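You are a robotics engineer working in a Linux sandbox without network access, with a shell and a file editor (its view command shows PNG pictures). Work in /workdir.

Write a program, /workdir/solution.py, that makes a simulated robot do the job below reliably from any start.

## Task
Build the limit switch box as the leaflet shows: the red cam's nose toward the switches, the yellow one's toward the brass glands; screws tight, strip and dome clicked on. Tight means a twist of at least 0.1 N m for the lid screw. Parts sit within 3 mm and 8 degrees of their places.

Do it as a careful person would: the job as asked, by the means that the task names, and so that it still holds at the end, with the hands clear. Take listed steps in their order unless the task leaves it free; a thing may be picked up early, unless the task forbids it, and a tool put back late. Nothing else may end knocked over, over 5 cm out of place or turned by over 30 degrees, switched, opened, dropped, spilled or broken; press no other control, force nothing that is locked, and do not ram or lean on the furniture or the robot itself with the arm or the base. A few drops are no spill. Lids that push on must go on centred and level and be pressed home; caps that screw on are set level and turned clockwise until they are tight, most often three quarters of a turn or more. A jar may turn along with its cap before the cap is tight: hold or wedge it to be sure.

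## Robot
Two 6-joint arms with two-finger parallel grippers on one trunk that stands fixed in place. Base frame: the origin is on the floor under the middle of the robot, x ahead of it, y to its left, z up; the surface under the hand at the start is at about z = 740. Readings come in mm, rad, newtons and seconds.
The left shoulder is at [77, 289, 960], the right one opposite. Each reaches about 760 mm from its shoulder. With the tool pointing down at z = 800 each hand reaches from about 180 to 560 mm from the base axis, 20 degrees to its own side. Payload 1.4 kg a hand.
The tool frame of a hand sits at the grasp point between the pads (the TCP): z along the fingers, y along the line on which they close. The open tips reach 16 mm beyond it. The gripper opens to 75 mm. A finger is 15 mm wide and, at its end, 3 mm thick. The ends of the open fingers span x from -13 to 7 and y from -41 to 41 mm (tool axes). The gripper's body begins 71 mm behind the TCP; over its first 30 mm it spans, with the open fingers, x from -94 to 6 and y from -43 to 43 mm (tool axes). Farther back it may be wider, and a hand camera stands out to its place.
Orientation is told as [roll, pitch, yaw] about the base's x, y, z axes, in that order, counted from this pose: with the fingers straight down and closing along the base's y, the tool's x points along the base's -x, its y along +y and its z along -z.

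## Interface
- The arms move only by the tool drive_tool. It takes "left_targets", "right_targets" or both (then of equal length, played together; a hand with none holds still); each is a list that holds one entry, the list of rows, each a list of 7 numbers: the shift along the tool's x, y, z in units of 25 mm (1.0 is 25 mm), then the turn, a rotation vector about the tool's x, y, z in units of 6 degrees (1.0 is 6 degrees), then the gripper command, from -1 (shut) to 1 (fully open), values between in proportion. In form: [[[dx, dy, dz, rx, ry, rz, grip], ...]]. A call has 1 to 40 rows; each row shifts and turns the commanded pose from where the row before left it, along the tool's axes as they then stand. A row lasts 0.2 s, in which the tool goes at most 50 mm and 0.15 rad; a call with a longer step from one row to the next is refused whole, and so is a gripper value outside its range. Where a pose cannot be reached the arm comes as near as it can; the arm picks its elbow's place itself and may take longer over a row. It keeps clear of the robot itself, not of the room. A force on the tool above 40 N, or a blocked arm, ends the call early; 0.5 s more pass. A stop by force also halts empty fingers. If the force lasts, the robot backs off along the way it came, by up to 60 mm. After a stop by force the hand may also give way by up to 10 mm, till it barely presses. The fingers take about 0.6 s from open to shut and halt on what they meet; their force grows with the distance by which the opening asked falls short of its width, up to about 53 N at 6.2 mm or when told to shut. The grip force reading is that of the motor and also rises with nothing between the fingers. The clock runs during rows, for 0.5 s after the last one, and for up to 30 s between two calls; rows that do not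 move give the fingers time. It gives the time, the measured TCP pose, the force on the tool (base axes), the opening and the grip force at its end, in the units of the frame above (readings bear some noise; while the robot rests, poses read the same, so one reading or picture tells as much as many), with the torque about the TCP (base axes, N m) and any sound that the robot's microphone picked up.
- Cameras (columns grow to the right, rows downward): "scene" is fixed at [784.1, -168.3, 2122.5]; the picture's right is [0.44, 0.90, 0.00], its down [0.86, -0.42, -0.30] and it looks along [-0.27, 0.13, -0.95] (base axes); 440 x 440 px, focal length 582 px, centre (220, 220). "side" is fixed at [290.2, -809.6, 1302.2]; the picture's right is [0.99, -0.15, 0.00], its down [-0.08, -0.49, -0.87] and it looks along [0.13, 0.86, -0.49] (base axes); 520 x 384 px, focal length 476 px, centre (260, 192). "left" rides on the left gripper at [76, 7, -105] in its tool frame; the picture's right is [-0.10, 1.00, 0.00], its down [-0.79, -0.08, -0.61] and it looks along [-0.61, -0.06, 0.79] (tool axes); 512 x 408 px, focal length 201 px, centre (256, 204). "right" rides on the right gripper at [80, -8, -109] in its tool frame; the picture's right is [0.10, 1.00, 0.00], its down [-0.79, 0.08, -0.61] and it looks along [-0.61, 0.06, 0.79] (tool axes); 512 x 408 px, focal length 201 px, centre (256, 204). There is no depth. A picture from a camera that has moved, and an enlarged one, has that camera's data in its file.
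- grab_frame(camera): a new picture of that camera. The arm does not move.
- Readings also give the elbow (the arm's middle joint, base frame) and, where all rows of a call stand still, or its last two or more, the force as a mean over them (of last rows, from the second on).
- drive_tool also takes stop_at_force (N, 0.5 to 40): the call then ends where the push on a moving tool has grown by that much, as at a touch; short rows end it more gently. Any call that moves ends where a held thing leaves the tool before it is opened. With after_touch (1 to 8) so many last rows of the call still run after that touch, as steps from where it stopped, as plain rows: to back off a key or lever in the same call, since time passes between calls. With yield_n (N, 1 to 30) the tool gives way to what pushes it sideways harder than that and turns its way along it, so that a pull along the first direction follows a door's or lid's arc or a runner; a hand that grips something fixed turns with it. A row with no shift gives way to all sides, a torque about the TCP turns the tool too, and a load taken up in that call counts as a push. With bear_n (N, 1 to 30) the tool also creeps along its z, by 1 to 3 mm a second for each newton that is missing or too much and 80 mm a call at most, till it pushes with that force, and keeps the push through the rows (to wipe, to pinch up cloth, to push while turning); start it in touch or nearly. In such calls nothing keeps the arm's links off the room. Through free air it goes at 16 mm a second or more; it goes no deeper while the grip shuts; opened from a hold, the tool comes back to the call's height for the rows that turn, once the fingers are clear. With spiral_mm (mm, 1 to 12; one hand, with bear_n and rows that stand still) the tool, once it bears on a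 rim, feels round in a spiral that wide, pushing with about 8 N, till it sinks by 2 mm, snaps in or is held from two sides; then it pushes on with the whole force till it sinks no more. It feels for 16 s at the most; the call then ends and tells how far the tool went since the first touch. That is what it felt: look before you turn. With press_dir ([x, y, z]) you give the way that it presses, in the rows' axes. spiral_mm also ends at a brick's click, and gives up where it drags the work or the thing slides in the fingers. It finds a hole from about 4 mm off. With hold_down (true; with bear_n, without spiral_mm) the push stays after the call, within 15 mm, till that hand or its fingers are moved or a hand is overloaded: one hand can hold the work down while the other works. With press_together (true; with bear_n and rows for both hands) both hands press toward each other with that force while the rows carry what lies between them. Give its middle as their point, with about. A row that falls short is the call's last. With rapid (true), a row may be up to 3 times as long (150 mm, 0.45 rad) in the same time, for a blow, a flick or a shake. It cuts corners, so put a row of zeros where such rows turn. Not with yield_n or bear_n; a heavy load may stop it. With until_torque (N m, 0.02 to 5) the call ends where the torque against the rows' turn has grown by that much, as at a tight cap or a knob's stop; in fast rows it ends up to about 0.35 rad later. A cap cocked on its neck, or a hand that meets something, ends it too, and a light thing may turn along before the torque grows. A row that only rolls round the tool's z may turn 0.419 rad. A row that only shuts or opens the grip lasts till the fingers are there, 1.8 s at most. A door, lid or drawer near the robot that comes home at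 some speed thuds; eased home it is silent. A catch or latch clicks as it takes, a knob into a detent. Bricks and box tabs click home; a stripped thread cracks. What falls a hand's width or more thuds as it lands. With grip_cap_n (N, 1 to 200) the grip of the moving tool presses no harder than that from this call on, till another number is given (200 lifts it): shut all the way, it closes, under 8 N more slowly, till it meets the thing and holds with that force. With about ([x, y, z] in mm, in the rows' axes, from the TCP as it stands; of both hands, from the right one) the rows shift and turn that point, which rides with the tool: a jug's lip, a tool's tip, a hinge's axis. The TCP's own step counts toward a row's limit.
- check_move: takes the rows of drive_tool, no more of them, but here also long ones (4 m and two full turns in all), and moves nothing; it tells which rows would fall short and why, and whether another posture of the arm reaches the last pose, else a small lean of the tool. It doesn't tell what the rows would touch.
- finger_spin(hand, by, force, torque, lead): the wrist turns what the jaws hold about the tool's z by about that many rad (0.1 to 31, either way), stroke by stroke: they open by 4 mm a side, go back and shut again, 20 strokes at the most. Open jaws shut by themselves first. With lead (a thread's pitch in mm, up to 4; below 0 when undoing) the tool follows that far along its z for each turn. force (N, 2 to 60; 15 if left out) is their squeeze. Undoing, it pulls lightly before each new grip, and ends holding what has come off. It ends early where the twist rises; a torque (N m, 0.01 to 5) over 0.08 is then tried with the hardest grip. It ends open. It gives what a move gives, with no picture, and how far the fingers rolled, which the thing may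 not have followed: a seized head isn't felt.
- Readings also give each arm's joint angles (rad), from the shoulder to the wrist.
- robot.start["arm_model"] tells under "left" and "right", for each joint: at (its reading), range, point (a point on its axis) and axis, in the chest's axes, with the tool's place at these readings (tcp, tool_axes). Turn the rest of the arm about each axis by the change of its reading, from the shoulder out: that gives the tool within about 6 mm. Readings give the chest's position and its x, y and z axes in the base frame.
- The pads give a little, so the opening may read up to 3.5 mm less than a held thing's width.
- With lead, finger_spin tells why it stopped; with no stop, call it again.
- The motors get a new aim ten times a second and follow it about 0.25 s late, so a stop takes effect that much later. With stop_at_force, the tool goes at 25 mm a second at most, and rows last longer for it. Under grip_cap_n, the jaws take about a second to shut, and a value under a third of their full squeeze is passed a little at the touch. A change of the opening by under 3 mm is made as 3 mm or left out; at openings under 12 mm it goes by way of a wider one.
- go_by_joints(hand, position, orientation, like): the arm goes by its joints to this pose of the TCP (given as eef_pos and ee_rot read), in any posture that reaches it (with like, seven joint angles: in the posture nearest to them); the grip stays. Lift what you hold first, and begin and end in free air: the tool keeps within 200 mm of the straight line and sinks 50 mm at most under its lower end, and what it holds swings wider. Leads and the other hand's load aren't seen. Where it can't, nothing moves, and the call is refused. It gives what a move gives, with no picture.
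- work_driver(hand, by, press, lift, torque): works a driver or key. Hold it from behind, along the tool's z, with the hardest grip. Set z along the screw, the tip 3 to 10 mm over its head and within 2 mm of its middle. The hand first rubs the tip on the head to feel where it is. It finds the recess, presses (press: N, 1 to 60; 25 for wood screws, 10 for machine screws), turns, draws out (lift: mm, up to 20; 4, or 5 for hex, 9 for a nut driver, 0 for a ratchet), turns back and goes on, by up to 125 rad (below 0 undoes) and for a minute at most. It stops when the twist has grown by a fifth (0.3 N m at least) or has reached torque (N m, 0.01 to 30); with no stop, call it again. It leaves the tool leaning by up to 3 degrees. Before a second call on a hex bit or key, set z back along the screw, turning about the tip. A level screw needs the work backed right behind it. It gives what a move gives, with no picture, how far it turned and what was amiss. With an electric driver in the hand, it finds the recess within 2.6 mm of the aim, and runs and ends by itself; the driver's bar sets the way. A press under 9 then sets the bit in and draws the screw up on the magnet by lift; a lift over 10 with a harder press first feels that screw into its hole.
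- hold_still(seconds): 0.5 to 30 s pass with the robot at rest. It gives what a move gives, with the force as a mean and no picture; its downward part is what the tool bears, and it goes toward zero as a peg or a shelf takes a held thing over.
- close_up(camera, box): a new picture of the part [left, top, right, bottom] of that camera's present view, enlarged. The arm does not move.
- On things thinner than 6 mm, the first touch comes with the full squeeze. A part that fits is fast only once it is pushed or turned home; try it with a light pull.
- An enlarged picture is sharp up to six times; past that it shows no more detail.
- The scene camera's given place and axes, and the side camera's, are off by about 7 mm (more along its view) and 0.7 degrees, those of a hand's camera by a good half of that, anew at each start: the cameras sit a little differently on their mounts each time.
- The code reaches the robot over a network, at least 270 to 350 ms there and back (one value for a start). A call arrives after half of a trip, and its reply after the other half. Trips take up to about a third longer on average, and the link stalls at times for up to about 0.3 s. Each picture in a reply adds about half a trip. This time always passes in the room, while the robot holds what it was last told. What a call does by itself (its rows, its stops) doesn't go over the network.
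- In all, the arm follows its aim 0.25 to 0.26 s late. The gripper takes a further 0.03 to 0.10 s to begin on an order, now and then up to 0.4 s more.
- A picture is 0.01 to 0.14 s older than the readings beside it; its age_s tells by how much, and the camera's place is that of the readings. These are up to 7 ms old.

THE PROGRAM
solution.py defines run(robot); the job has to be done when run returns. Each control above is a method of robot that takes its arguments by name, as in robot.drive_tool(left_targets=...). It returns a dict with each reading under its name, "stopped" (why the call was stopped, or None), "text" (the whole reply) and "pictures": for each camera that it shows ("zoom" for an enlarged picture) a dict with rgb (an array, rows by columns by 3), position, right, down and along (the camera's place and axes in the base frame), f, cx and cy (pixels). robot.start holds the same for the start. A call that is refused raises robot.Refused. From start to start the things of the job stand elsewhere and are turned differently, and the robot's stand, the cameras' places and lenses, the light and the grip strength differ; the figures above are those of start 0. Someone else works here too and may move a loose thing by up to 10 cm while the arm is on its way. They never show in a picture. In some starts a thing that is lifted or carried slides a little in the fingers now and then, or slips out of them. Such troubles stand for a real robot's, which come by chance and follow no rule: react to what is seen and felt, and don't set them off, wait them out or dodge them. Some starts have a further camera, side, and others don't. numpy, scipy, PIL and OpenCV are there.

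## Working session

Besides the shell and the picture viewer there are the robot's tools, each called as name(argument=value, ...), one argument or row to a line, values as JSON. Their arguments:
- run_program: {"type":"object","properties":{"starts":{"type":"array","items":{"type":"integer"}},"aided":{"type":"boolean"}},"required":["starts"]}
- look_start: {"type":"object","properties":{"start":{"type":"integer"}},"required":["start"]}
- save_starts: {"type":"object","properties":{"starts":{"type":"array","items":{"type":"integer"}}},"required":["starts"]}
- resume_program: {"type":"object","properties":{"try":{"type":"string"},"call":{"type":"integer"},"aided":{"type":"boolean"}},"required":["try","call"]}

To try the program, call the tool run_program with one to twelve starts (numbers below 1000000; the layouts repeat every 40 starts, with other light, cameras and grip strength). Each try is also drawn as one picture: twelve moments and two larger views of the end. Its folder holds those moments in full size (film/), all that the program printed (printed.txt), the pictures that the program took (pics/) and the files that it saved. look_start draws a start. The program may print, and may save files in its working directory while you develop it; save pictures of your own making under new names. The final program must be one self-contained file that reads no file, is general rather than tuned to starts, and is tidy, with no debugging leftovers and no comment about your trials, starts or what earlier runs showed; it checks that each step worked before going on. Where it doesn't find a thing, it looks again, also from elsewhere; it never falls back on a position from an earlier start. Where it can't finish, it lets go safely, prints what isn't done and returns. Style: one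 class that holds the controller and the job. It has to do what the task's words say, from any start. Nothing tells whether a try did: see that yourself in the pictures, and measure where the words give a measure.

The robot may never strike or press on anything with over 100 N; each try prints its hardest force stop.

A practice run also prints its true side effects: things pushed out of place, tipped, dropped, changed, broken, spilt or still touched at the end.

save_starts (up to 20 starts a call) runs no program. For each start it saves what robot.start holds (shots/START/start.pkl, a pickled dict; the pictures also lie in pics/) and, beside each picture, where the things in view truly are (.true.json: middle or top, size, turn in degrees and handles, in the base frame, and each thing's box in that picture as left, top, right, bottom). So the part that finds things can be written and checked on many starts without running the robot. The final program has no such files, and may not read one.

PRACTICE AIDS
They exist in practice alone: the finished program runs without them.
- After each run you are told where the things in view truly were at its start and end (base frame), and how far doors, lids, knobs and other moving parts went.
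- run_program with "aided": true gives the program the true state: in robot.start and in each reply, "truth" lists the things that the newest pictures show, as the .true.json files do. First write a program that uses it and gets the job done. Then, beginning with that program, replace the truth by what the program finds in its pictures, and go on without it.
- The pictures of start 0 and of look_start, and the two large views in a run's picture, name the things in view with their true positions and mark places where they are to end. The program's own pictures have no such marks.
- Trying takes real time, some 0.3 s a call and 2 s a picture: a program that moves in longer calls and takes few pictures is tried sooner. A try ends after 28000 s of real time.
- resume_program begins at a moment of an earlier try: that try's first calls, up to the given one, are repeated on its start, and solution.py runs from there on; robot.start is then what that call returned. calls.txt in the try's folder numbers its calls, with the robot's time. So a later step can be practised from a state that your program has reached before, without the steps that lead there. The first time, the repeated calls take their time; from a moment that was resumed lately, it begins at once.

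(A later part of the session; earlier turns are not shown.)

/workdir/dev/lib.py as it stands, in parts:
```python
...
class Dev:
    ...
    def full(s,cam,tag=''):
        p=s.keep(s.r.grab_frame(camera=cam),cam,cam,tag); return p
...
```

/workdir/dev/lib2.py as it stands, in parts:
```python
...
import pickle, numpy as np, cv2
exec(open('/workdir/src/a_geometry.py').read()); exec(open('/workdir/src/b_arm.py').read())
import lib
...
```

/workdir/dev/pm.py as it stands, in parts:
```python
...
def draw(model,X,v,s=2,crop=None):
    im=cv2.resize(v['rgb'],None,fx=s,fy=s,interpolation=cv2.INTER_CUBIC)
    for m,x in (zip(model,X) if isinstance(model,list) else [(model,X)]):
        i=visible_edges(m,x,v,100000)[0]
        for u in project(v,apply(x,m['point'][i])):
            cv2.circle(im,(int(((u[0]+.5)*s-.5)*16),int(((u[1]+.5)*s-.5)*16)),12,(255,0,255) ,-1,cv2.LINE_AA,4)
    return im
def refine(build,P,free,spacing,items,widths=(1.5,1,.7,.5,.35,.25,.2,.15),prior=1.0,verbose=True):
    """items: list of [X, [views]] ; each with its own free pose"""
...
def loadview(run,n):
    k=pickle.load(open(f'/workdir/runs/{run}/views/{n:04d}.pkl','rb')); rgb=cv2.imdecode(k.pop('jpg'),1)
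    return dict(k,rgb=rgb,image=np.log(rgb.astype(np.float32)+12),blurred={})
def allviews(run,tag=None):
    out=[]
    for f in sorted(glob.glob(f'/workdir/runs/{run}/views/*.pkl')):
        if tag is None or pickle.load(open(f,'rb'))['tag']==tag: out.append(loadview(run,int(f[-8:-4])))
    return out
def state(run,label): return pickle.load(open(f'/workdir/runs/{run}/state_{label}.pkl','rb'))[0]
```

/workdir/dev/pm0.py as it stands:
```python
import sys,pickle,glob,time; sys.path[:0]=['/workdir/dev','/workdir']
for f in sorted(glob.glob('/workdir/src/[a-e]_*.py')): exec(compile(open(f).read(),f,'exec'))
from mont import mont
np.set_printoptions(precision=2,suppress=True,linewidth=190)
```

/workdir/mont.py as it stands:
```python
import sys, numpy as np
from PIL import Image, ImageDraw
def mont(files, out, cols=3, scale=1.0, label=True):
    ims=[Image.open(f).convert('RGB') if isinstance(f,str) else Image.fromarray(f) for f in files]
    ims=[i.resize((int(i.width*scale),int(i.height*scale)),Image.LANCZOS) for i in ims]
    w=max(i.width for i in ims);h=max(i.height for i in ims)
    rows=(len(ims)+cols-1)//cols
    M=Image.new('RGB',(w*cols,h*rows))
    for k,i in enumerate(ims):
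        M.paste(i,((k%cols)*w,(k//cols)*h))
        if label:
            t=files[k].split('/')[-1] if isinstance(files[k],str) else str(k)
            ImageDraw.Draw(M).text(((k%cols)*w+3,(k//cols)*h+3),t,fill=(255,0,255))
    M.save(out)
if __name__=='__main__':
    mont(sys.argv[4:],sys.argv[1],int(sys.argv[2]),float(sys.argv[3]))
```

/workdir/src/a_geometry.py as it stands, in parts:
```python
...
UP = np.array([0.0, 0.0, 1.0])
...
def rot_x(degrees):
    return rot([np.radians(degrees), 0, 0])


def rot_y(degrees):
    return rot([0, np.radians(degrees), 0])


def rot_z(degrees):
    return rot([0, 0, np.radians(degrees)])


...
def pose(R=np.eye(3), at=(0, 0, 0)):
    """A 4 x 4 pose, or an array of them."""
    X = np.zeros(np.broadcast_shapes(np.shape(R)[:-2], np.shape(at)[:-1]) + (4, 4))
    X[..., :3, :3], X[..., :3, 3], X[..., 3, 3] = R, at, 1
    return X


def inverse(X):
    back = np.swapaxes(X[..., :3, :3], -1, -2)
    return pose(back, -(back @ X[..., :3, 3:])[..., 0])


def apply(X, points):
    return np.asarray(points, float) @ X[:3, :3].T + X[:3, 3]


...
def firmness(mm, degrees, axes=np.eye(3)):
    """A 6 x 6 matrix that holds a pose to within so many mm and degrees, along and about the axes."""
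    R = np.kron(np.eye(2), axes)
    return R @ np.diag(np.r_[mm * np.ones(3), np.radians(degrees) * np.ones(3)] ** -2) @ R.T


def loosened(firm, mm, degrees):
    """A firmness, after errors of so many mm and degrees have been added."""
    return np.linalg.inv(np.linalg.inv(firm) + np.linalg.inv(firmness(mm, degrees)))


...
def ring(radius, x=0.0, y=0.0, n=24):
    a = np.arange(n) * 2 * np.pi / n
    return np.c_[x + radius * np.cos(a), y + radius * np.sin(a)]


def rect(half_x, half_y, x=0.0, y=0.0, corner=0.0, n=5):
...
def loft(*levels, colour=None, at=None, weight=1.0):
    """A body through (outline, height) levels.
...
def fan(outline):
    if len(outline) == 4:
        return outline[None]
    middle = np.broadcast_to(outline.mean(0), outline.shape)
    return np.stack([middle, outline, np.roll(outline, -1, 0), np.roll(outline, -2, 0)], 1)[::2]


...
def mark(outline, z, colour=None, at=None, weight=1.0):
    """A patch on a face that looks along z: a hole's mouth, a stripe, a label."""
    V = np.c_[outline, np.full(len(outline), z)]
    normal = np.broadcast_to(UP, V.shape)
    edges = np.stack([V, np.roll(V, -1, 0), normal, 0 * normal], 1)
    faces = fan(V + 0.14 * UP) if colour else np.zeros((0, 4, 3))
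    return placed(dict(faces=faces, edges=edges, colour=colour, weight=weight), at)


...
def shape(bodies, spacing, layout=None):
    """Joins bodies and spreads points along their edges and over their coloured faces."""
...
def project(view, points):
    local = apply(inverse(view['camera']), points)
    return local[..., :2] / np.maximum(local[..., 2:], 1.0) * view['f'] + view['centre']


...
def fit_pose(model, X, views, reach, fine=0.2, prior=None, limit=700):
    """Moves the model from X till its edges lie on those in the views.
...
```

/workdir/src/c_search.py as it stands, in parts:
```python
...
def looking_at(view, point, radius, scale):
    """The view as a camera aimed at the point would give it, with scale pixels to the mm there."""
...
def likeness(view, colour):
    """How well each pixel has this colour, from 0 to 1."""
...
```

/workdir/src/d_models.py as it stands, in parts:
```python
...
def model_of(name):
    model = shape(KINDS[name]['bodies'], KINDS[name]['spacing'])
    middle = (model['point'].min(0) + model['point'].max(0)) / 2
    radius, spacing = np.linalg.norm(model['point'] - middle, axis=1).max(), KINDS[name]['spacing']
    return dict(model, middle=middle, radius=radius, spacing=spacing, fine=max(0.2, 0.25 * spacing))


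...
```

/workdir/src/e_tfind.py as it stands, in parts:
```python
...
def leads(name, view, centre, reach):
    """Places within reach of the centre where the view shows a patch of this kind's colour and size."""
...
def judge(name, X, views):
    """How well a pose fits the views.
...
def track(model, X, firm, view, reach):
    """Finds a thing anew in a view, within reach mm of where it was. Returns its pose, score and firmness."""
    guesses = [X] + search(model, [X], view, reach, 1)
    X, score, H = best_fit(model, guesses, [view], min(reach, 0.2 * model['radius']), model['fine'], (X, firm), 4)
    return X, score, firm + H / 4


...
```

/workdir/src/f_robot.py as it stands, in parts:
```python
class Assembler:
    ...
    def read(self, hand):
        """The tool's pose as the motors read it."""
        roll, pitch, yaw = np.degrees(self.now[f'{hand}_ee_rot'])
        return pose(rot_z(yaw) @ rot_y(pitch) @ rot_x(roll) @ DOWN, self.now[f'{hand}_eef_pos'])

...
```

run_program(
  starts=[0,6,15,17,33,10],
  aided=true,
)

```text
start 0: the program ran to its end; ended at 372 s after 168 calls; force stops 0; side effects: none; picture: runs/012_start0/film.png
truly, at the start (base frame, mm): switch box base middle [465.0, 75.0, 796.0], turned -60.0 degrees; micro switch middle [381.0, 270.0, 756.0], turned -91.0 degrees; micro switch middle [452.0, 239.0, 753.0], turned -91.0 degrees; switch spacer middle [305.0, 108.0, 743.0], turned -127.0 degrees; red cam middle [470.0, 456.0, 748.0], turned -20.0 degrees; yellow cam middle [269.0, 285.0, 748.0], turned 118.0 degrees; switch box lid middle [611.0, -318.0, 774.0], turned -12.0 degrees; beacon drum middle [311.0, -150.0, 752.0], turned 87.0 degrees; terminal strip middle [274.0, 26.0, 748.0], turned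 62.0 degrees; lid screw middle [660.0, -191.0, 744.0], turned 12.0 degrees; lid screw middle [426.0, -67.0, 744.0], turned 70.0 degrees; clear dome middle [442.0, -130.0, 760.0], turned 103.0 degrees; electric cross screwdriver middle [556.0, 261.0, 899.0], turned -87.0 degrees; way bar (green end pushed in: it drives in; red: o middle [551.0, 261.0, 848.0], slid to 5.0 (shut -5.0, open 5.0); leaflet middle [746.0, 78.0, 873.0], turned -82.0 degrees
truly, at the end (base frame, mm): switch box base middle [465.0, 75.0, 796.0], turned -60.0 degrees; micro switch middle [381.0, 270.0, 756.0], turned -91.0 degrees; micro switch middle [452.0, 239.0, 753.0], turned -91.0 degrees; switch spacer middle [305.0, 108.0, 743.0], turned -127.0 degrees; red cam middle [470.0, 456.0, 748.0], turned -20.0 degrees; yellow cam middle [269.0, 285.0, 748.0], turned 118.0 degrees; switch box lid middle [611.0, -318.0, 774.0], turned -12.0 degrees; beacon drum middle [311.0, -150.0, 752.0], turned 87.0 degrees; terminal strip middle [274.0, 26.0, 748.0], turned 62.0 degrees; lid screw middle [660.0, -191.0, 744.0], turned 12.0 degrees; lid screw middle [426.0, -67.0, 744.0], turned 70.0 degrees; clear dome middle [442.0, -130.0, 760.0], turned 103.0 degrees; leaflet middle [746.0, 78.0, 873.0], turned -82.0 degrees; small gland box middle [858.0, -477.0, 830.0], turned -85.0 degrees; small gland box middle [858.0, -473.0, 770.0], turned -90.0 degrees
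truly, parts that move: way bar (green end pushed in: it drives in; red: o slides from -5 (shut) to 5 (open) mm: 5 at the start, 5 to 5 on the way, 5 at the end; electric cross screwdriver shaft turns from 0 (shut) to 360 (open) degrees: 0 at the start, 0 to 0 on the way, 0 at the end
missing []

start 6: the program ran to its end; ended at 417 s after 169 calls; force stops 0; side effects: none; picture: runs/012_start6/film.png
truly, at the start (base frame, mm): switch box base middle [409.0, -113.0, 796.0], turned 91.0 degrees; micro switch middle [374.0, 236.0, 753.0], turned -55.0 degrees; micro switch middle [414.0, 174.0, 753.0], turned -71.0 degrees; switch spacer middle [548.0, 69.0, 743.0], turned -30.0 degrees; red cam middle [384.0, 89.0, 753.0], turned 65.0 degrees; yellow cam middle [236.0, 154.0, 748.0], turned 120.0 degrees; switch box lid middle [561.0, -371.0, 775.0], turned -42.0 degrees; beacon drum middle [255.0, -397.0, 752.0], turned -3.0 degrees; terminal strip middle [531.0, -2.0, 748.0], turned -135.0 degrees; lid screw middle [267.0, 13.0, 744.0], turned 122.0 degrees; lid screw middle [262.0, -325.0, 744.0], turned -96.0 degrees; clear dome middle [517.0, -229.0, 763.0], turned 129.0 degrees; electric cross screwdriver middle [515.0, 205.0, 899.0], turned -87.0 degrees; way bar (green end pushed in: it drives in; red: o middle [511.0, 205.0, 848.0], slid to 5.0 (shut -5.0, open 5.0); electric cross screwdriver shaft middle [516.0, 205.0, 795.0], turned to 0.0 degrees (shut 0.0, open 360.0)
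truly, at the end (base frame, mm): switch box base middle [409.0, -113.0, 796.0], turned 91.0 degrees; micro switch middle [374.0, 236.0, 753.0], turned -55.0 degrees; micro switch middle [414.0, 174.0, 753.0], turned -71.0 degrees; switch spacer middle [548.0, 69.0, 743.0], turned -30.0 degrees; red cam middle [384.0, 89.0, 753.0], turned 65.0 degrees; yellow cam middle [236.0, 154.0, 748.0], turned 120.0 degrees; switch box lid middle [561.0, -371.0, 775.0], turned -42.0 degrees; beacon drum middle [255.0, -397.0, 752.0], turned -3.0 degrees; terminal strip middle [531.0, -2.0, 748.0], turned -135.0 degrees; lid screw middle [267.0, 13.0, 744.0], turned 122.0 degrees; lid screw middle [262.0, -325.0, 744.0], turned -96.0 degrees; clear dome middle [517.0, -229.0, 763.0], turned 129.0 degrees; way bar (green end pushed in: it drives in; red: o middle [511.0, 205.0, 848.0], slid to 5.0 (shut -5.0, open 5.0); electric cross screwdriver middle [515.0, 205.0, 899.0], turned -87.0 degrees; electric cross screwdriver shaft middle [516.0, 205.0, 795.0], turned to 0.0 degrees (shut 0.0, open 360.0)
truly, parts that move: way bar (green end pushed in: it drives in; red: o slides from -5 (shut) to 5 (open) mm: 5 at the start, 5 to 5 on the way, 5 at the end; electric cross screwdriver shaft turns from 0 (shut) to 360 (open) degrees: 0 at the start, 0 to 0 on the way, 0 at the end
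missing ['yellow cam']

start 15: the program ran to its end; ended at 385 s after 162 calls; force stops 0; side effects: none; picture: runs/012_start15/film.png
truly, at the start (base frame, mm): switch box base middle [369.0, 227.0, 796.0], turned 174.0 degrees; micro switch middle [438.0, 353.0, 753.0], turned -100.0 degrees; micro switch middle [398.0, 405.0, 753.0], turned -71.0 degrees; switch spacer middle [567.0, 78.0, 743.0], turned 128.0 degrees; red cam middle [440.0, 572.0, 748.0], turned 141.0 degrees; yellow cam middle [402.0, 130.0, 748.0], turned -46.0 degrees; switch box lid middle [324.0, -43.0, 769.0], turned -103.0 degrees; beacon drum middle [498.0, 100.0, 752.0], turned 167.0 degrees; terminal strip middle [506.0, 473.0, 747.0], turned 9.0 degrees; lid screw middle [542.0, 171.0, 744.0], turned 130.0 degrees; lid screw middle [394.0, -179.0, 749.0], turned -163.0 degrees; clear dome middle [410.0, -304.0, 755.0], turned 167.0 degrees; electric cross screwdriver middle [560.0, 390.0, 899.0], turned -86.0 degrees; way bar (green end pushed in: it drives in; red: o middle [555.0, 389.0, 848.0], slid to 5.0 (shut -5.0, open 5.0); electric cross screwdriver shaft middle [561.0, 390.0, 795.0], turned to 0.0 degrees (shut 0.0, open 360.0)
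truly, at the end (base frame, mm): switch box base middle [369.0, 227.0, 796.0], turned 174.0 degrees; micro switch middle [438.0, 353.0, 753.0], turned -100.0 degrees; micro switch middle [398.0, 405.0, 753.0], turned -71.0 degrees; switch spacer middle [567.0, 78.0, 743.0], turned 128.0 degrees; red cam middle [440.0, 572.0, 748.0], turned 141.0 degrees; yellow cam middle [402.0, 130.0, 748.0], turned -46.0 degrees; switch box lid middle [324.0, -43.0, 769.0], turned -103.0 degrees; beacon drum middle [498.0, 100.0, 752.0], turned 167.0 degrees; terminal strip middle [506.0, 473.0, 747.0], turned 9.0 degrees; lid screw middle [542.0, 171.0, 744.0], turned 130.0 degrees; lid screw middle [394.0, -179.0, 749.0], turned -163.0 degrees; clear dome middle [410.0, -304.0, 755.0], turned 167.0 degrees; leaflet middle [771.0, 78.0, 873.0], turned -83.0 degrees; electric cross screwdriver middle [560.0, 390.0, 899.0], turned -86.0 degrees; way bar (green end pushed in: it drives in; red: o middle [555.0, 389.0, 848.0], slid to 5.0 (shut -5.0, open 5.0)
truly, parts that move: way bar (green end pushed in: it drives in; red: o slides from -5 (shut) to 5 (open) mm: 5 at the start, 5 to 5 on the way, 5 at the end; electric cross screwdriver shaft turns from 0 (shut) to 360 (open) degrees: 0 at the start, 0 to 0 on the way, 0 at the end
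missing []

start 17: the program ran to its end; ended at 389 s after 165 calls; force stops 0; side effects: none; picture: runs/012_start17/film.png
truly, at the start (base frame, mm): switch box base middle [361.0, -59.0, 796.0], turned -90.0 degrees; micro switch middle [361.0, 192.0, 756.0], turned -90.0 degrees; micro switch middle [382.0, 122.0, 753.0], turned -77.0 degrees; switch spacer middle [268.0, 19.0, 743.0], turned -84.0 degrees; red cam middle [240.0, 257.0, 748.0], turned 65.0 degrees; yellow cam middle [490.0, 276.0, 750.0], turned 104.0 degrees; switch box lid middle [466.0, -313.0, 777.0], turned -22.0 degrees; beacon drum middle [524.0, -143.0, 752.0], turned -148.0 degrees; terminal strip middle [412.0, -192.0, 748.0], turned -120.0 degrees; lid screw middle [438.0, -12.0, 744.0], turned 139.0 degrees; lid screw middle [479.0, -201.0, 744.0], turned 94.0 degrees; clear dome middle [246.0, -365.0, 755.0], turned 134.0 degrees; electric cross screwdriver middle [535.0, 163.0, 899.0], turned -91.0 degrees; way bar (green end pushed in: it drives in; red: o middle [531.0, 163.0, 848.0], slid to 5.0 (shut -5.0, open 5.0); electric cross screwdriver shaft middle [536.0, 163.0, 795.0], turned to 0.0 degrees (shut 0.0, open 360.0); leaflet middle [727.0, -102.0, 873.0], turned -102.0 degrees
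truly, at the end (base frame, mm): switch box base middle [361.0, -59.0, 796.0], turned -90.0 degrees; micro switch middle [361.0, 192.0, 756.0], turned -90.0 degrees; micro switch middle [382.0, 122.0, 753.0], turned -77.0 degrees; switch spacer middle [268.0, 19.0, 743.0], turned -84.0 degrees; red cam middle [240.0, 257.0, 748.0], turned 65.0 degrees; yellow cam middle [490.0, 276.0, 750.0], turned 104.0 degrees; switch box lid middle [466.0, -313.0, 777.0], turned -22.0 degrees; beacon drum middle [524.0, -143.0, 752.0], turned -148.0 degrees; terminal strip middle [412.0, -192.0, 748.0], turned -120.0 degrees; lid screw middle [438.0, -12.0, 744.0], turned 139.0 degrees; lid screw middle [479.0, -201.0, 744.0], turned 94.0 degrees; clear dome middle [246.0, -365.0, 755.0], turned 134.0 degrees; leaflet middle [727.0, -102.0, 873.0], turned -102.0 degrees; way bar (green end pushed in: it drives in; red: o middle [531.0, 163.0, 848.0], slid to 5.0 (shut -5.0, open 5.0); electric cross screwdriver middle [535.0, 163.0, 899.0], turned -91.0 degrees; electric cross screwdriver shaft middle [536.0, 163.0, 795.0], turned to 0.0 degrees (shut 0.0, open 360.0)
truly, parts that move: way bar (green end pushed in: it drives in; red: o slides from -5 (shut) to 5 (open) mm: 5 at the start, 5 to 5 on the way, 5 at the end; electric cross screwdriver shaft turns from 0 (shut) to 360 (open) degrees: 0 at the start, 0 to 0 on the way, 0 at the end
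missing []

start 33: the program ran to its end; ended at 390 s after 170 calls; force stops 0; side effects: none; picture: runs/012_start33/film.png
truly, at the start (base frame, mm): switch box base middle [565.0, -85.0, 796.0], turned -29.0 degrees; micro switch middle [440.0, 218.0, 753.0], turned -97.0 degrees; micro switch middle [395.0, 178.0, 759.0], turned -86.0 degrees; switch spacer middle [302.0, 286.0, 743.0], turned 167.0 degrees; red cam middle [393.0, 114.0, 756.0], turned -86.0 degrees; yellow cam middle [322.0, 369.0, 748.0], turned 127.0 degrees; switch box lid middle [605.0, -306.0, 777.0], turned -73.0 degrees; beacon drum middle [375.0, -141.0, 752.0], turned -126.0 degrees; terminal strip middle [299.0, 44.0, 748.0], turned -63.0 degrees; lid screw middle [446.0, -77.0, 744.0], turned -89.0 degrees; lid screw middle [513.0, -412.0, 744.0], turned 147.0 degrees; clear dome middle [474.0, -253.0, 763.0], turned 135.0 degrees; electric cross screwdriver middle [580.0, 232.0, 899.0], turned -83.0 degrees; way bar (green end pushed in: it drives in; red: o middle [575.0, 232.0, 848.0], slid to 5.0 (shut -5.0, open 5.0); electric cross screwdriver shaft middle [581.0, 232.0, 795.0], turned to 0.0 degrees (shut 0.0, open 360.0)
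truly, at the end (base frame, mm): switch box base middle [565.0, -85.0, 796.0], turned -29.0 degrees; micro switch middle [440.0, 218.0, 753.0], turned -97.0 degrees; micro switch middle [395.0, 178.0, 759.0], turned -86.0 degrees; switch spacer middle [302.0, 286.0, 743.0], turned 167.0 degrees; red cam middle [393.0, 114.0, 756.0], turned -86.0 degrees; yellow cam middle [322.0, 369.0, 748.0], turned 127.0 degrees; switch box lid middle [605.0, -306.0, 777.0], turned -73.0 degrees; beacon drum middle [375.0, -141.0, 752.0], turned -126.0 degrees; terminal strip middle [299.0, 44.0, 748.0], turned -63.0 degrees; lid screw middle [446.0, -77.0, 744.0], turned -89.0 degrees; lid screw middle [513.0, -412.0, 744.0], turned 147.0 degrees; clear dome middle [474.0, -253.0, 763.0], turned 135.0 degrees; leaflet middle [788.0, 62.0, 873.0], turned -76.0 degrees; way bar (green end pushed in: it drives in; red: o middle [575.0, 232.0, 848.0], slid to 5.0 (shut -5.0, open 5.0); electric cross screwdriver shaft middle [581.0, 232.0, 795.0], turned to 0.0 degrees (shut 0.0, open 360.0); electric cross screwdriver middle [580.0, 232.0, 899.0], turned -83.0 degrees
truly, parts that move: way bar (green end pushed in: it drives in; red: o slides from -5 (shut) to 5 (open) mm: 5 at the start, 5 to 5 on the way, 5 at the end; electric cross screwdriver shaft turns from 0 (shut) to 360 (open) degrees: 0 at the start, 0 to 0 on the way, 0 at the end
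missing ['dome']

start 10: the program ran to its end; ended at 372 s after 160 calls; force stops 0; side effects: none; picture: runs/012_start10/film.png
truly, at the start (base frame, mm): switch box base middle [538.0, -155.0, 796.0], turned -86.0 degrees; micro switch middle [494.0, 92.0, 753.0], turned -121.0 degrees; micro switch middle [433.0, 99.0, 759.0], turned -94.0 degrees; switch spacer middle [415.0, -219.0, 743.0], turned -168.0 degrees; red cam middle [454.0, -23.0, 748.0], turned -128.0 degrees; yellow cam middle [600.0, -26.0, 748.0], turned -127.0 degrees; switch box lid middle [553.0, -376.0, 777.0], turned -94.0 degrees; beacon drum middle [340.0, -166.0, 752.0], turned 174.0 degrees; terminal strip middle [331.0, 144.0, 748.0], turned 83.0 degrees; lid screw middle [345.0, -223.0, 744.0], turned -137.0 degrees; lid screw middle [406.0, -15.0, 744.0], turned 102.0 degrees; clear dome middle [436.0, -534.0, 755.0], turned 115.0 degrees; electric cross screwdriver middle [634.0, 120.0, 899.0], turned -94.0 degrees; way bar (green end pushed in: it drives in; red: o middle [629.0, 120.0, 848.0], slid to 5.0 (shut -5.0, open 5.0)
truly, at the end (base frame, mm): switch box base middle [538.0, -155.0, 796.0], turned -86.0 degrees; micro switch middle [494.0, 92.0, 753.0], turned -121.0 degrees; micro switch middle [433.0, 99.0, 759.0], turned -94.0 degrees; switch spacer middle [415.0, -219.0, 743.0], turned -168.0 degrees; red cam middle [454.0, -23.0, 748.0], turned -128.0 degrees; yellow cam middle [600.0, -26.0, 748.0], turned -127.0 degrees; switch box lid middle [553.0, -376.0, 777.0], turned -94.0 degrees; beacon drum middle [340.0, -166.0, 752.0], turned 174.0 degrees; terminal strip middle [331.0, 144.0, 748.0], turned 83.0 degrees; lid screw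 middle [345.0, -223.0, 744.0], turned -137.0 degrees; lid screw middle [406.0, -15.0, 744.0], turned 102.0 degrees; clear dome middle [436.0, -534.0, 755.0], turned 115.0 degrees
truly, parts that move: way bar (green end pushed in: it drives in; red: o slides from -5 (shut) to 5 (open) mm: 5 at the start, 5 to 5 on the way, 5 at the end; electric cross screwdriver shaft turns from 0 (shut) to 360 (open) degrees: 0 at the start, 0 to 0 on the way, 0 at the end
missing ['upper switch']
```

```bash
cd /workdir/runs && for s in 6 33 10; do echo == $s; grep -E "inspect|candid|large|flat" 012_start$s/log.txt | sed 's/array//g' | cut -c1-150; done; for s in 0 15 17; do echo == $s; grep -E "inspect" 012_start$s/log.txt | cut -d' ' -f5- | tr '\n' ';'; echo; done
```

```text
== 6
[19 38s cpu3] candidates base [(1.53, ([ 397., -113.])), (0.31, ([ 629., -143.])), (0.24, ([608.,  38.])), (0.17, ([618., -52.]))]
[19 38s cpu3] large base 0.93 [ 399.15 -121.81  726.42] 92.22
[51 99s cpu6] candidates driver [(1.06, ([555., 229.]))]
[51 99s cpu6] large driver 1.02 [513.4  214.37 734.96] 3.22
[51 99s cpu7] flat leaflet 0.58 [600.58  34.62 737.4 ] 1.15
[113 219s cpu12] flat rib plate 0.93 [358.61 206.32 740.17] 4.81
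[113 219s cpu12] flat tube plate 0.68 [ 453.8  -294.37  736.68] 4.51
[113 219s cpu14] candidates lid [(1.34, ([ 563., -368.])), (0.38, ([ 149., -134.])), (0.29, ([ 149., -259.])), (0.02, ([618., 456.])), (-0.01, ([438.,
[117 228s cpu15] inspect lid 0.97 [ 563.84 -368.08  773.82] -42.31 3.96
[117 228s cpu15] candidates dome [(0.98, ([ 524., -210.])), (0.71, ([ 376., -385.])), (0.7, ([410., 301.])), (0.63, ([306., 121.])), (0.63, ([ 438., -
[121 239s cpu17] inspect dome 0.93 [ 519.25 -223.76  762.32] 2.75 1.65
[121 239s cpu17] candidates strip [(0.98, ([525.,   4.]))]
[127 264s cpu20] inspect strip 1.01 [534.05   2.35 748.01] -134.09 0.37
[127 264s cpu21] candidates drum [(1.3, ([ 255., -391.])), (0.42, ([232., 157.])), (0.1, ([622., 623.]))]
[132 283s cpu22] inspect drum 1.16 [ 255.51 -392.55  751.26] 177.05 0.42
[132 283s cpu23] candidates switch [(1.15, ([408., 182.])), (1.06, ([368., 244.])), (0.19, ([359., 234.]))]
[137 304s cpu24] inspect lower switch 1.18 [413.4  180.92 755.45] -70.33 0.57
[137 304s cpu24] candidates switch [(1.06, ([368., 244.])), (0.19, ([359., 234.]))]
[141 313s cpu25] inspect upper switch 1.18 [370.   241.41 751.99] -54.68 0.23
[141 313s cpu26] candidates red cam [(1.11, ([378.,  97.]))]
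[146 330s cpu27] inspect red cam 1.05 [381.75  92.96 751.76] 65.14 26.07
[146 330s cpu27] candidates yellow cam [(1.05, ([231., 158.])), (0.31, ([619., 621.]))]
[150 339s cpu28] inspect yellow cam 0.03 [236.27 164.11 747.95] 121.21 0.83
[155 359s cpu29] inspect yellow cam 0.1 [625.12 622.02 752.99] 88.95 90.58
[155 359s cpu30] candidates spacer [(1.12, ([538.,  79.])), (0.38, ([ 256., -318.])), (0.36, ([ 348., -202.])), (0.31, ([704., 271.])), (0.26, ([ 357.
[159 377s cpu32] inspect spacer 1.05 [543.94  78.07 741.77] 150.98 0.71
[159 377s cpu33] candidates screw [(0.74, ([ 258., -319.])), (0.68, ([260.,  12.])), (0.66, ([543.,  77.])), (0.66, ([538.,  81.])), (0.39, ([291., 10
[165 402s cpu35] inspect first screw 0.84 [ 267.27 -324.15  747.98] 107.77 78.68
[165 402s cpu35] candidates screw [(0.68, ([260.,  12.])), (0.66, ([543.,  77.])), (0.66, ([538.,  81.])), (0.64, ([ 258., -319.])), (0.39, ([291., 10
[169 416s cpu36] inspect second screw 0.94 [266.63  19.43 745.5 ] -68.44 78.9
== 33
[19 37s cpu3] candidates base [(1.43, ([508., -82.])), (0.63, ([ 578., -304.]))]
[19 37s cpu3] large base 0.87 [548.5  -91.56 714.47] -28.29
[51 104s cpu10] candidates driver [(1.0, ([607., 269.]))]
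[51 104s cpu10] large driver 0.95 [580.3  251.35 735.18] 7.8
[51 104s cpu10] flat leaflet 0.53 [692.01  51.35 737.13] 16.77
[114 229s cpu16] flat rib plate 0.92 [428.54 231.41 735.18] 8.41
[114 229s cpu16] flat tube plate 0.68 [ 554.29 -267.1   738.63] 7.39
[114 229s cpu18] candidates lid [(1.32, ([ 618., -292.])), (0.43, ([160., 319.])), (0.24, ([225., -90.])), (0.06, ([ 460., -259.])), (0.06, ([520., 23
[118 241s cpu19] inspect lid 0.96 [ 615.06 -295.19  774.8 ] -72.07 0.27
[118 241s cpu19] candidates dome [(0.71, ([496., 160.])), (0.68, ([362., 311.])), (0.65, ([467., 320.])), (0.64, ([367., 260.])), (0.64, ([ 523., -357
[123 260s cpu22] inspect dome 0.37 [488.2  168.86 751.2 ] 28.55 6.84
[127 271s cpu25] inspect dome 0.52 [347.79 283.02 764.6 ] 98.14 90.0
[131 281s cpu27] inspect dome 0.47 [478.9  322.24 737.22] 107.12 100.15
[131 281s cpu27] candidates strip [(0.87, ([299.,  50.]))]
[135 292s cpu29] inspect strip 1.07 [298.81  50.62 744.54] -61.92 0.39
[135 292s cpu30] candidates drum [(1.29, ([ 382., -131.])), (0.42, ([311., 382.]))]
[140 308s cpu31] inspect drum 1.15 [ 383.7  -133.5   752.55] -124.12 0.28
[140 308s cpu32] candidates switch [(1.25, ([393., 192.])), (1.24, ([439., 232.]))]
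[145 326s cpu33] inspect lower switch 1.19 [397.82 188.71 763.22] -84.69 0.87
[145 326s cpu33] candidates switch [(1.24, ([439., 232.]))]
[149 335s cpu34] inspect upper switch 1.19 [437.75 227.43 749.87] -96.11 0.75
[149 335s cpu35] candidates red cam [(0.97, ([392., 125.]))]
[153 344s cpu35] inspect red cam 1.09 [394.16 123.27 754.13] -85.05 0.53
[153 344s cpu36] candidates yellow cam [(1.07, ([313., 380.])), (0.1, ([ 542., -106.]))]
[157 354s cpu36] inspect yellow cam 1.11 [314.13 377.3  742.87] 128.36 1.15
[157 354s cpu38] candidates spacer [(1.17, ([295., 300.])), (0.54, ([299., 283.])), (0.36, ([ 158., -302.])), (0.25, ([ 517., -408.])), (0.23, ([ 644.
[161 363s cpu40] inspect spacer 1.08 [295.93 294.55 743.84] 167.89 1.53
[161 363s cpu41] candidates screw [(0.8, ([ 519., -404.])), (0.71, ([448., -64.])), (0.71, ([295., 300.])), (0.44, ([491., 340.])), (0.43, ([520., 145
[166 378s cpu42] inspect first screw 0.89 [ 521.49 -402.73  741.25] -172.79 78.13
[166 378s cpu43] candidates screw [(0.71, ([448., -64.])), (0.71, ([295., 300.])), (0.6, ([ 519., -404.])), (0.44, ([491., 340.])), (0.43, ([520., 145
[170 389s cpu43] inspect second screw 0.83 [450.89 -69.28 743.61] 172.8 77.83
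== 10
[19 33s cpu3] candidates base [(1.33, ([ 548., -133.])), (-0.36, ([568., 147.])), (-0.49, ([629., 298.])), (-0.68, ([568., 228.]))]
[19 33s cpu3] large base 0.85 [ 548.86 -160.67  739.53] -89.18
[51 107s cpu7] candidates driver [(1.08, ([689., 132.])), (0.83, ([569.,  23.]))]
[51 107s cpu7] large driver 0.94 [630.58 111.14 736.97] -5.77
[51 107s cpu8] flat leaflet 0.62 [ 690.3  -121.34  738.15] -2.11
[114 231s cpu13] flat rib plate 0.91 [481.01 130.45 737.66] -5.53
[114 231s cpu13] flat tube plate 0.77 [ 489.39 -381.93  738.64] -5.32
[114 231s cpu14] candidates lid [(1.3, ([ 541., -390.])), (0.35, ([214., 117.])), (0.28, ([225., 276.])), (0.12, ([ 525., -472.])), (-0.16, ([481., 10
[118 238s cpu15] inspect lid 0.97 [ 540.82 -385.45  776.54] -95.32 0.35
[118 238s cpu16] candidates dome [(1.13, ([ 419., -546.])), (0.68, ([ 400., -460.])), (0.66, ([ 405., -286.])), (0.62, ([415.,  56.])), (0.59, ([429.,
[122 246s cpu17] inspect dome 0.8 [ 421.58 -543.89  756.56] -128.48 1.33
[122 246s cpu19] candidates strip [(0.88, ([329., 141.])), (0.34, ([555., 541.])), (0.34, ([ 226., -280.])), (0.32, ([579., 541.])), (0.3, ([672., 529
[126 263s cpu22] inspect strip 1.17 [323.64 141.22 752.33] 82.45 0.98
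[126 263s cpu23] candidates drum [(1.22, ([ 336., -169.])), (0.95, ([ 323., -180.])), (0.59, ([588., -31.]))]
[130 277s cpu24] inspect drum 1.14 [ 328.01 -170.69  753.57] -6.36 0.54
[130 277s cpu24] candidates switch [(1.24, ([491.,  85.]))]
[135 296s cpu25] inspect lower switch 1.17 [487.76  83.87 753.93] -121.67 0.5
[135 296s cpu25] candidates switch []
[135 296s cpu26] candidates red cam [(1.35, ([446., -29.]))]
[139 305s cpu26] inspect red cam 1.09 [444.85 -32.91 746.54] -128.85 0.94
[139 305s cpu27] candidates yellow cam [(1.34, ([591., -34.])), (0.25, ([ 331., -197.]))]
[144 325s cpu28] inspect yellow cam 1.12 [593.81 -35.19 746.44] -127.71 0.81
[144 325s cpu29] candidates spacer [(1.11, ([ 405., -226.])), (0.35, ([ 397., -274.])), (0.32, ([ 336., -233.])), (0.27, ([397.,  38.])), (0.24, ([394
[148 339s cpu30] inspect spacer 1.15 [ 403.3  -226.13  744.41] -169.04 0.14
[148 339s cpu31] candidates screw [(0.74, ([395., -23.])), (0.72, ([ 406., -229.])), (0.71, ([ 334., -231.])), (0.42, ([ 582., -491.])), (0.42, ([396.
[152 351s cpu32] inspect first screw 0.85 [397.17 -20.9  745.94] -175.67 78.7
[152 351s cpu34] candidates screw [(0.72, ([ 406., -229.])), (0.71, ([ 334., -231.])), (0.55, ([395., -23.])), (0.42, ([ 582., -491.])), (0.42, ([396.
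[156 364s cpu35] inspect second screw 0.55 [ 404.4  -226.29  747.68] -162.17 85.14
[160 371s cpu36] inspect second screw 0.82 [ 334.27 -228.94  745.3 ] 20.43 77.78
== 0
lid 0.93 [ 613.12 -317.78  769.6 ] 169.14 3.56;dome 0.9 [ 443.61 -129.8   755.29] 137.89 14.08;strip 1.04 [272.95  32.07 750.17] 62.1 1.22;drum 1.14 [ 309.78 -147.88  750.93] -93.26 1.12;lower switch 1.14 [378.68 276.04 761.4 ] -90.35 14.63;upper switch 1.21 [449.07 244.25 752.02] -90.6 0.53;red cam 1.15 [466.59 463.24 745.31] -19.76 1.11;yellow cam 1.07 [265.77 285.5  748.54] 118.81 1.6;spacer 1.08 [304.92 110.12 745.87] 52.89 0.31;first screw 0.41 [311.08 106.55 739.83] 26.92 83.14;first screw 0.8 [428.14 -62.65 744.72] -141.95 78.33;second screw 0.38 [306.78 106.07 746.02] -175.82 96.67;second screw 0.81 [ 660.71 -192.04  740.86] -97.53 78.39;
== 15
lid 0.82 [314.02 -42.79 769.83] 77.95 0.55;dome 0.82 [ 399.32 -305.99  752.16] 14.15 1.26;strip 1.04 [492.62 479.81 750.06] 20.19 82.88;drum 1.13 [486.16 103.04 753.35] 166.76 0.58;lower switch 1.19 [422.46 356.76 754.59] -100.04 0.4;upper switch 1.18 [383.59 411.19 755.53] -70.12 0.62;red cam 1.08 [425.27 577.88 750.97] 141.73 0.65;yellow cam 1.09 [390.66 133.82 747.51] -45.66 0.7;spacer 1.09 [553.76  78.43 745.21] 128.85 0.48;first screw 1.06 [ 380.99 -179.44  747.45] -21.77 179.16;second screw 0.76 [ 382.77 -180.8   748.3 ] 6.52 179.73;
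== 17
lid 0.97 [ 478.92 -319.77  773.99] -23.01 0.13;dome 0.89 [ 258.1  -368.89  753.26] 14.82 1.71;strip 1.04 [ 428.12 -196.93  746.39] 59.4 0.19;drum 1.18 [ 539.29 -149.32  751.01] 31.77 0.18;lower switch 1.17 [378.86 192.55 760.01] -90.69 14.36;upper switch 1.18 [399.73 120.39 755.35] -77.79 0.94;red cam 1.09 [256.63 261.68 753.48] 64.54 1.45;yellow cam 0.98 [507.89 274.98 745.33] 103.82 91.48;spacer 1.09 [283.56  18.17 741.88] -84.74 0.46;first screw 0.82 [ 493.3  -202.36  741.32] -142.0 78.42;second screw 0.54 [282.09  23.23 747.58] -149.8 71.67;second screw 0.63 [ 494.48 -207.44  741.56] -129.06 78.62;
```

```bash
cd /workdir && export OMP_NUM_THREADS=1 OPENBLAS_NUM_THREADS=1 && cat > /tmp/t.py <<'EOF'
import sys; sys.path.insert(0,'/workdir/dev')
from pm import *
ims=[]
def near(run,P):
    V=[v for v in allviews(run) if v['radius']==125]; v=min(V,key=lambda v:np.linalg.norm(v['point']-P)); return v
for n in (148,150): ims.append(loadview('012_start6',n)['rgb'])
v=near('012_start33',[480,-245,760]); ims.append(v['rgb'])
for P in ([480,-245,772],[440,-230,748]):
    u=project(v,np.array(P,float)).astype(int); likeness(v,'glass'); print([round(float(h[u[1],u[0]]),2) for h in v['hues']])
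v=near('012_start10',[428,92,760]); ims.append(v['rgb']); print(leads('switch',v,v['point'],106))
S=state('012_start15','survey')
for v in allviews('012_start15'):
    if v['radius']<60 and np.linalg.norm(v['point']-S['things']['strip']['X'][:3,3])<30: ims.append(draw(model_of('strip'),S['things']['strip']['X'],v,1))
mont(ims,'/tmp/a.png',3,.75)
EOF
python3 /tmp/t.py
```

```text
[-0.1, 0.03, 0.01]
[-0.05, -0.08, -0.38]
[(np.float32(0.4791777), array([490.99,  86.46, 750.99])), (np.float32(0.5026488), array([428.68,  94.77, 750.99]))]
```

View /tmp/a.png

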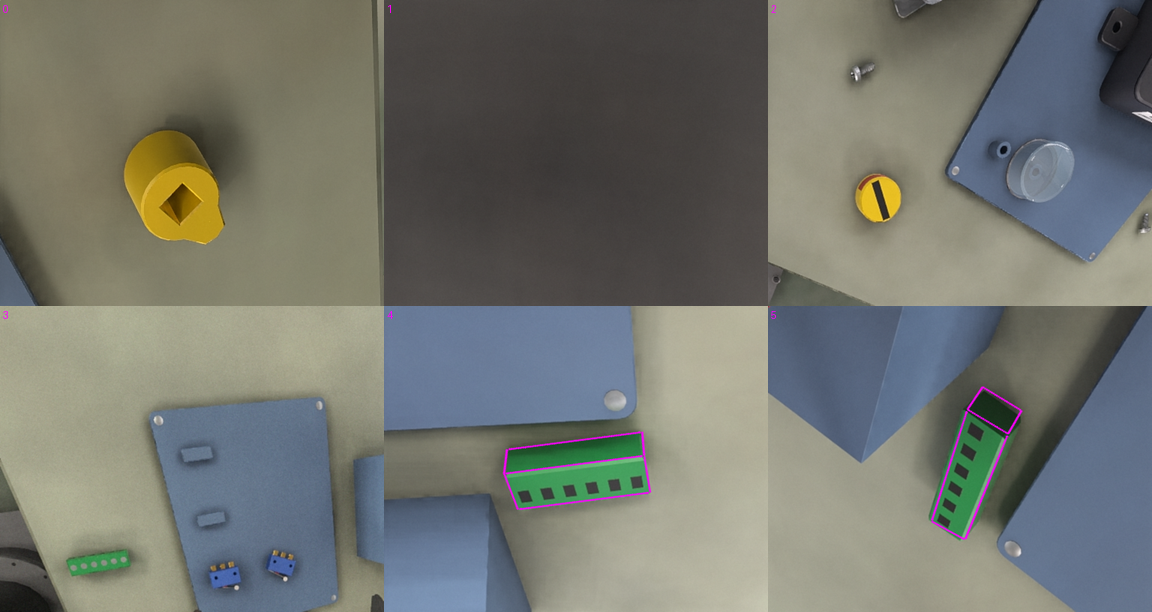

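```bash
cd /workdir && export OMP_NUM_THREADS=1 OPENBLAS_NUM_THREADS=1 && cat > /tmp/t.py <<'EOF'
import sys; sys.path.insert(0,'/workdir/dev')
from pm import *
ims=[]; M=model_of('strip')
S=state('012_start15','survey'); X0=S['things']['strip']['X']
V=[v for v in allviews('012_start15') if v['radius']<60 and np.linalg.norm(v['point']-X0[:3,3])<30]
A=pose(at=M['middle'])
for R in (np.eye(3),rot_z(180),rot_y(180),rot_x(180)):
    Y=X0@A@pose(R)@inverse(A); firm=firmness(6,15)
    for v in (*V,V[0]):
        Y,s,firm=track(M,Y,loosened(firm,1.5,.7),v,9); print(np.round(judge('strip',Y,[v]),2),end=' ')
        if R[0,0]<0 and len(ims)<6: ims.append(draw(M,Y,looking_at(v,apply(Y,M['middle']),30,6),1))
    print(Y[2,:3])
mont(ims,'/tmp/a.png',3,1)
EOF
python3 /tmp/t.py
```

```text
[1.17 0.62] [1.05 0.52] [1.15 0.61] [-0.99  0.02  0.12]
[1.01 0.57] [0.85 0.42] [1.01 0.56] [ 1.   -0.02 -0.02]
[0.84 0.45] [0.79 0.37] [0.84 0.45] [1.   0.02 0.02]
[0.89 0.43] [0.95 0.49] [0.87 0.41] [-0.99 -0.02 -0.12]
```

View /tmp/a.png

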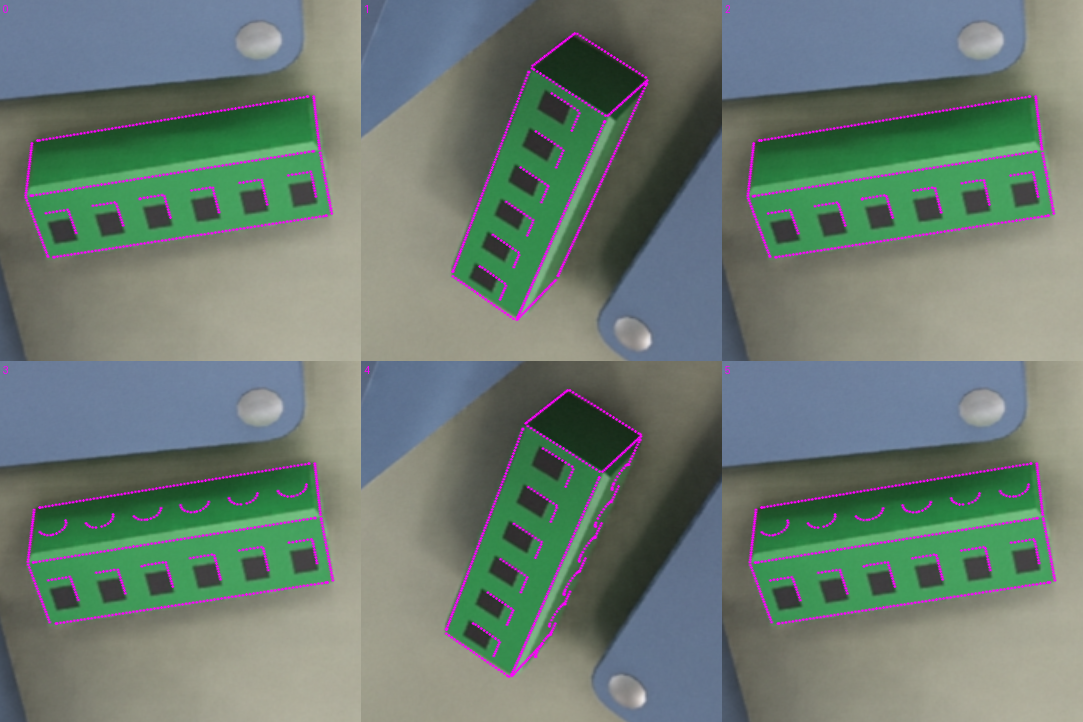

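```bash
cd /workdir && export OMP_NUM_THREADS=1 OPENBLAS_NUM_THREADS=1 && python3 - <<'EOF'
p='/workdir/src/a_geometry.py'; s=open(p).read()
s=s.replace('''    V = np.c_[outline, np.full(len(outline), z)]
    normal = np.broadcast_to(UP, V.shape)''','''    V = np.c_[outline, np.full(len(outline), z + 0.14 * bool(colour))]
    normal = np.broadcast_to(UP, V.shape)''').replace("fan(V + 0.14 * UP) if colour","fan(V) if colour")
open(p,'w').write(s)
EOF
cat > dev/fit_strip.py <<'EOF'
import sys; sys.path.insert(0,'/workdir/dev')
from pm import *
M=model_of('strip'); A=pose(at=M['middle']); items=[]
def build(P):
    places = 8 * (np.arange(6) - 2.5)
    return [loft((rect(P['bx'],P['by']),P['z00']),(rect(7,24),P['z0']),(rect(7, 24), P['z1']),(rect(P['tx'],P['ty']),P['z2']), colour='green'),
            *[mark(ring(P['r'], 0, y, 16), P['zs'], 'grey') for y in places],
            *[mark(rect(P['hz'], P['hy'], -P['z'], y), P['x'], 'black', at=pose(rot_y(90))) for y in places]]
P=dict(bx=6.2,by=23.2,z00=0,z0=.8,z1=15.2,tx=6.2,ty=23.2,z2=16,r=2.37,zs=16.1,hz=2.2,hy=2.1,z=9.2,x=7)
M2=shape(build(P),.4)
for s in (0,6,15,17,33,10):
    run=f'012_start{s}'; X0=state(run,'survey')['things']['strip']['X']
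    if s==15: X0=X0@A@pose(rot_z(180))@inverse(A)
    for v in [v for v in allviews(run) if 40<v['radius']<60 and np.linalg.norm(v['point']-apply(X0,M['middle']))<20]:
        Y=track(M,X0,firmness(3,2),v,9)[0]; Y=fit_pose(M2,Y,[v],1,.2)[0]; items.append([Y,[v]])
P=refine(build,P,['bx','by','z0','z1','tx','ty','z2','r','zs','hz','hy','z','x'],.4,items,widths=(.8,.5,.35,.25,.2,.15,.15))
M2=shape(build(P),.4)
mont([draw(M2,X,looking_at(v[0],apply(X,M['middle']),28,6),1) for X,v in items],'/tmp/a.png',4,1)
EOF
python3 dev/fit_strip.py
```

```text
{'bx': 5.8, 'by': 23.24, 'z00': 0.0, 'z0': 1.1, 'z1': 14.67, 'tx': 6.15, 'ty': 23.13, 'z2': 15.95, 'r': 2.39, 'zs': 16.07, 'hz': 2.41, 'hy': 1.96, 'z': 9.52, 'x': 6.98}
```

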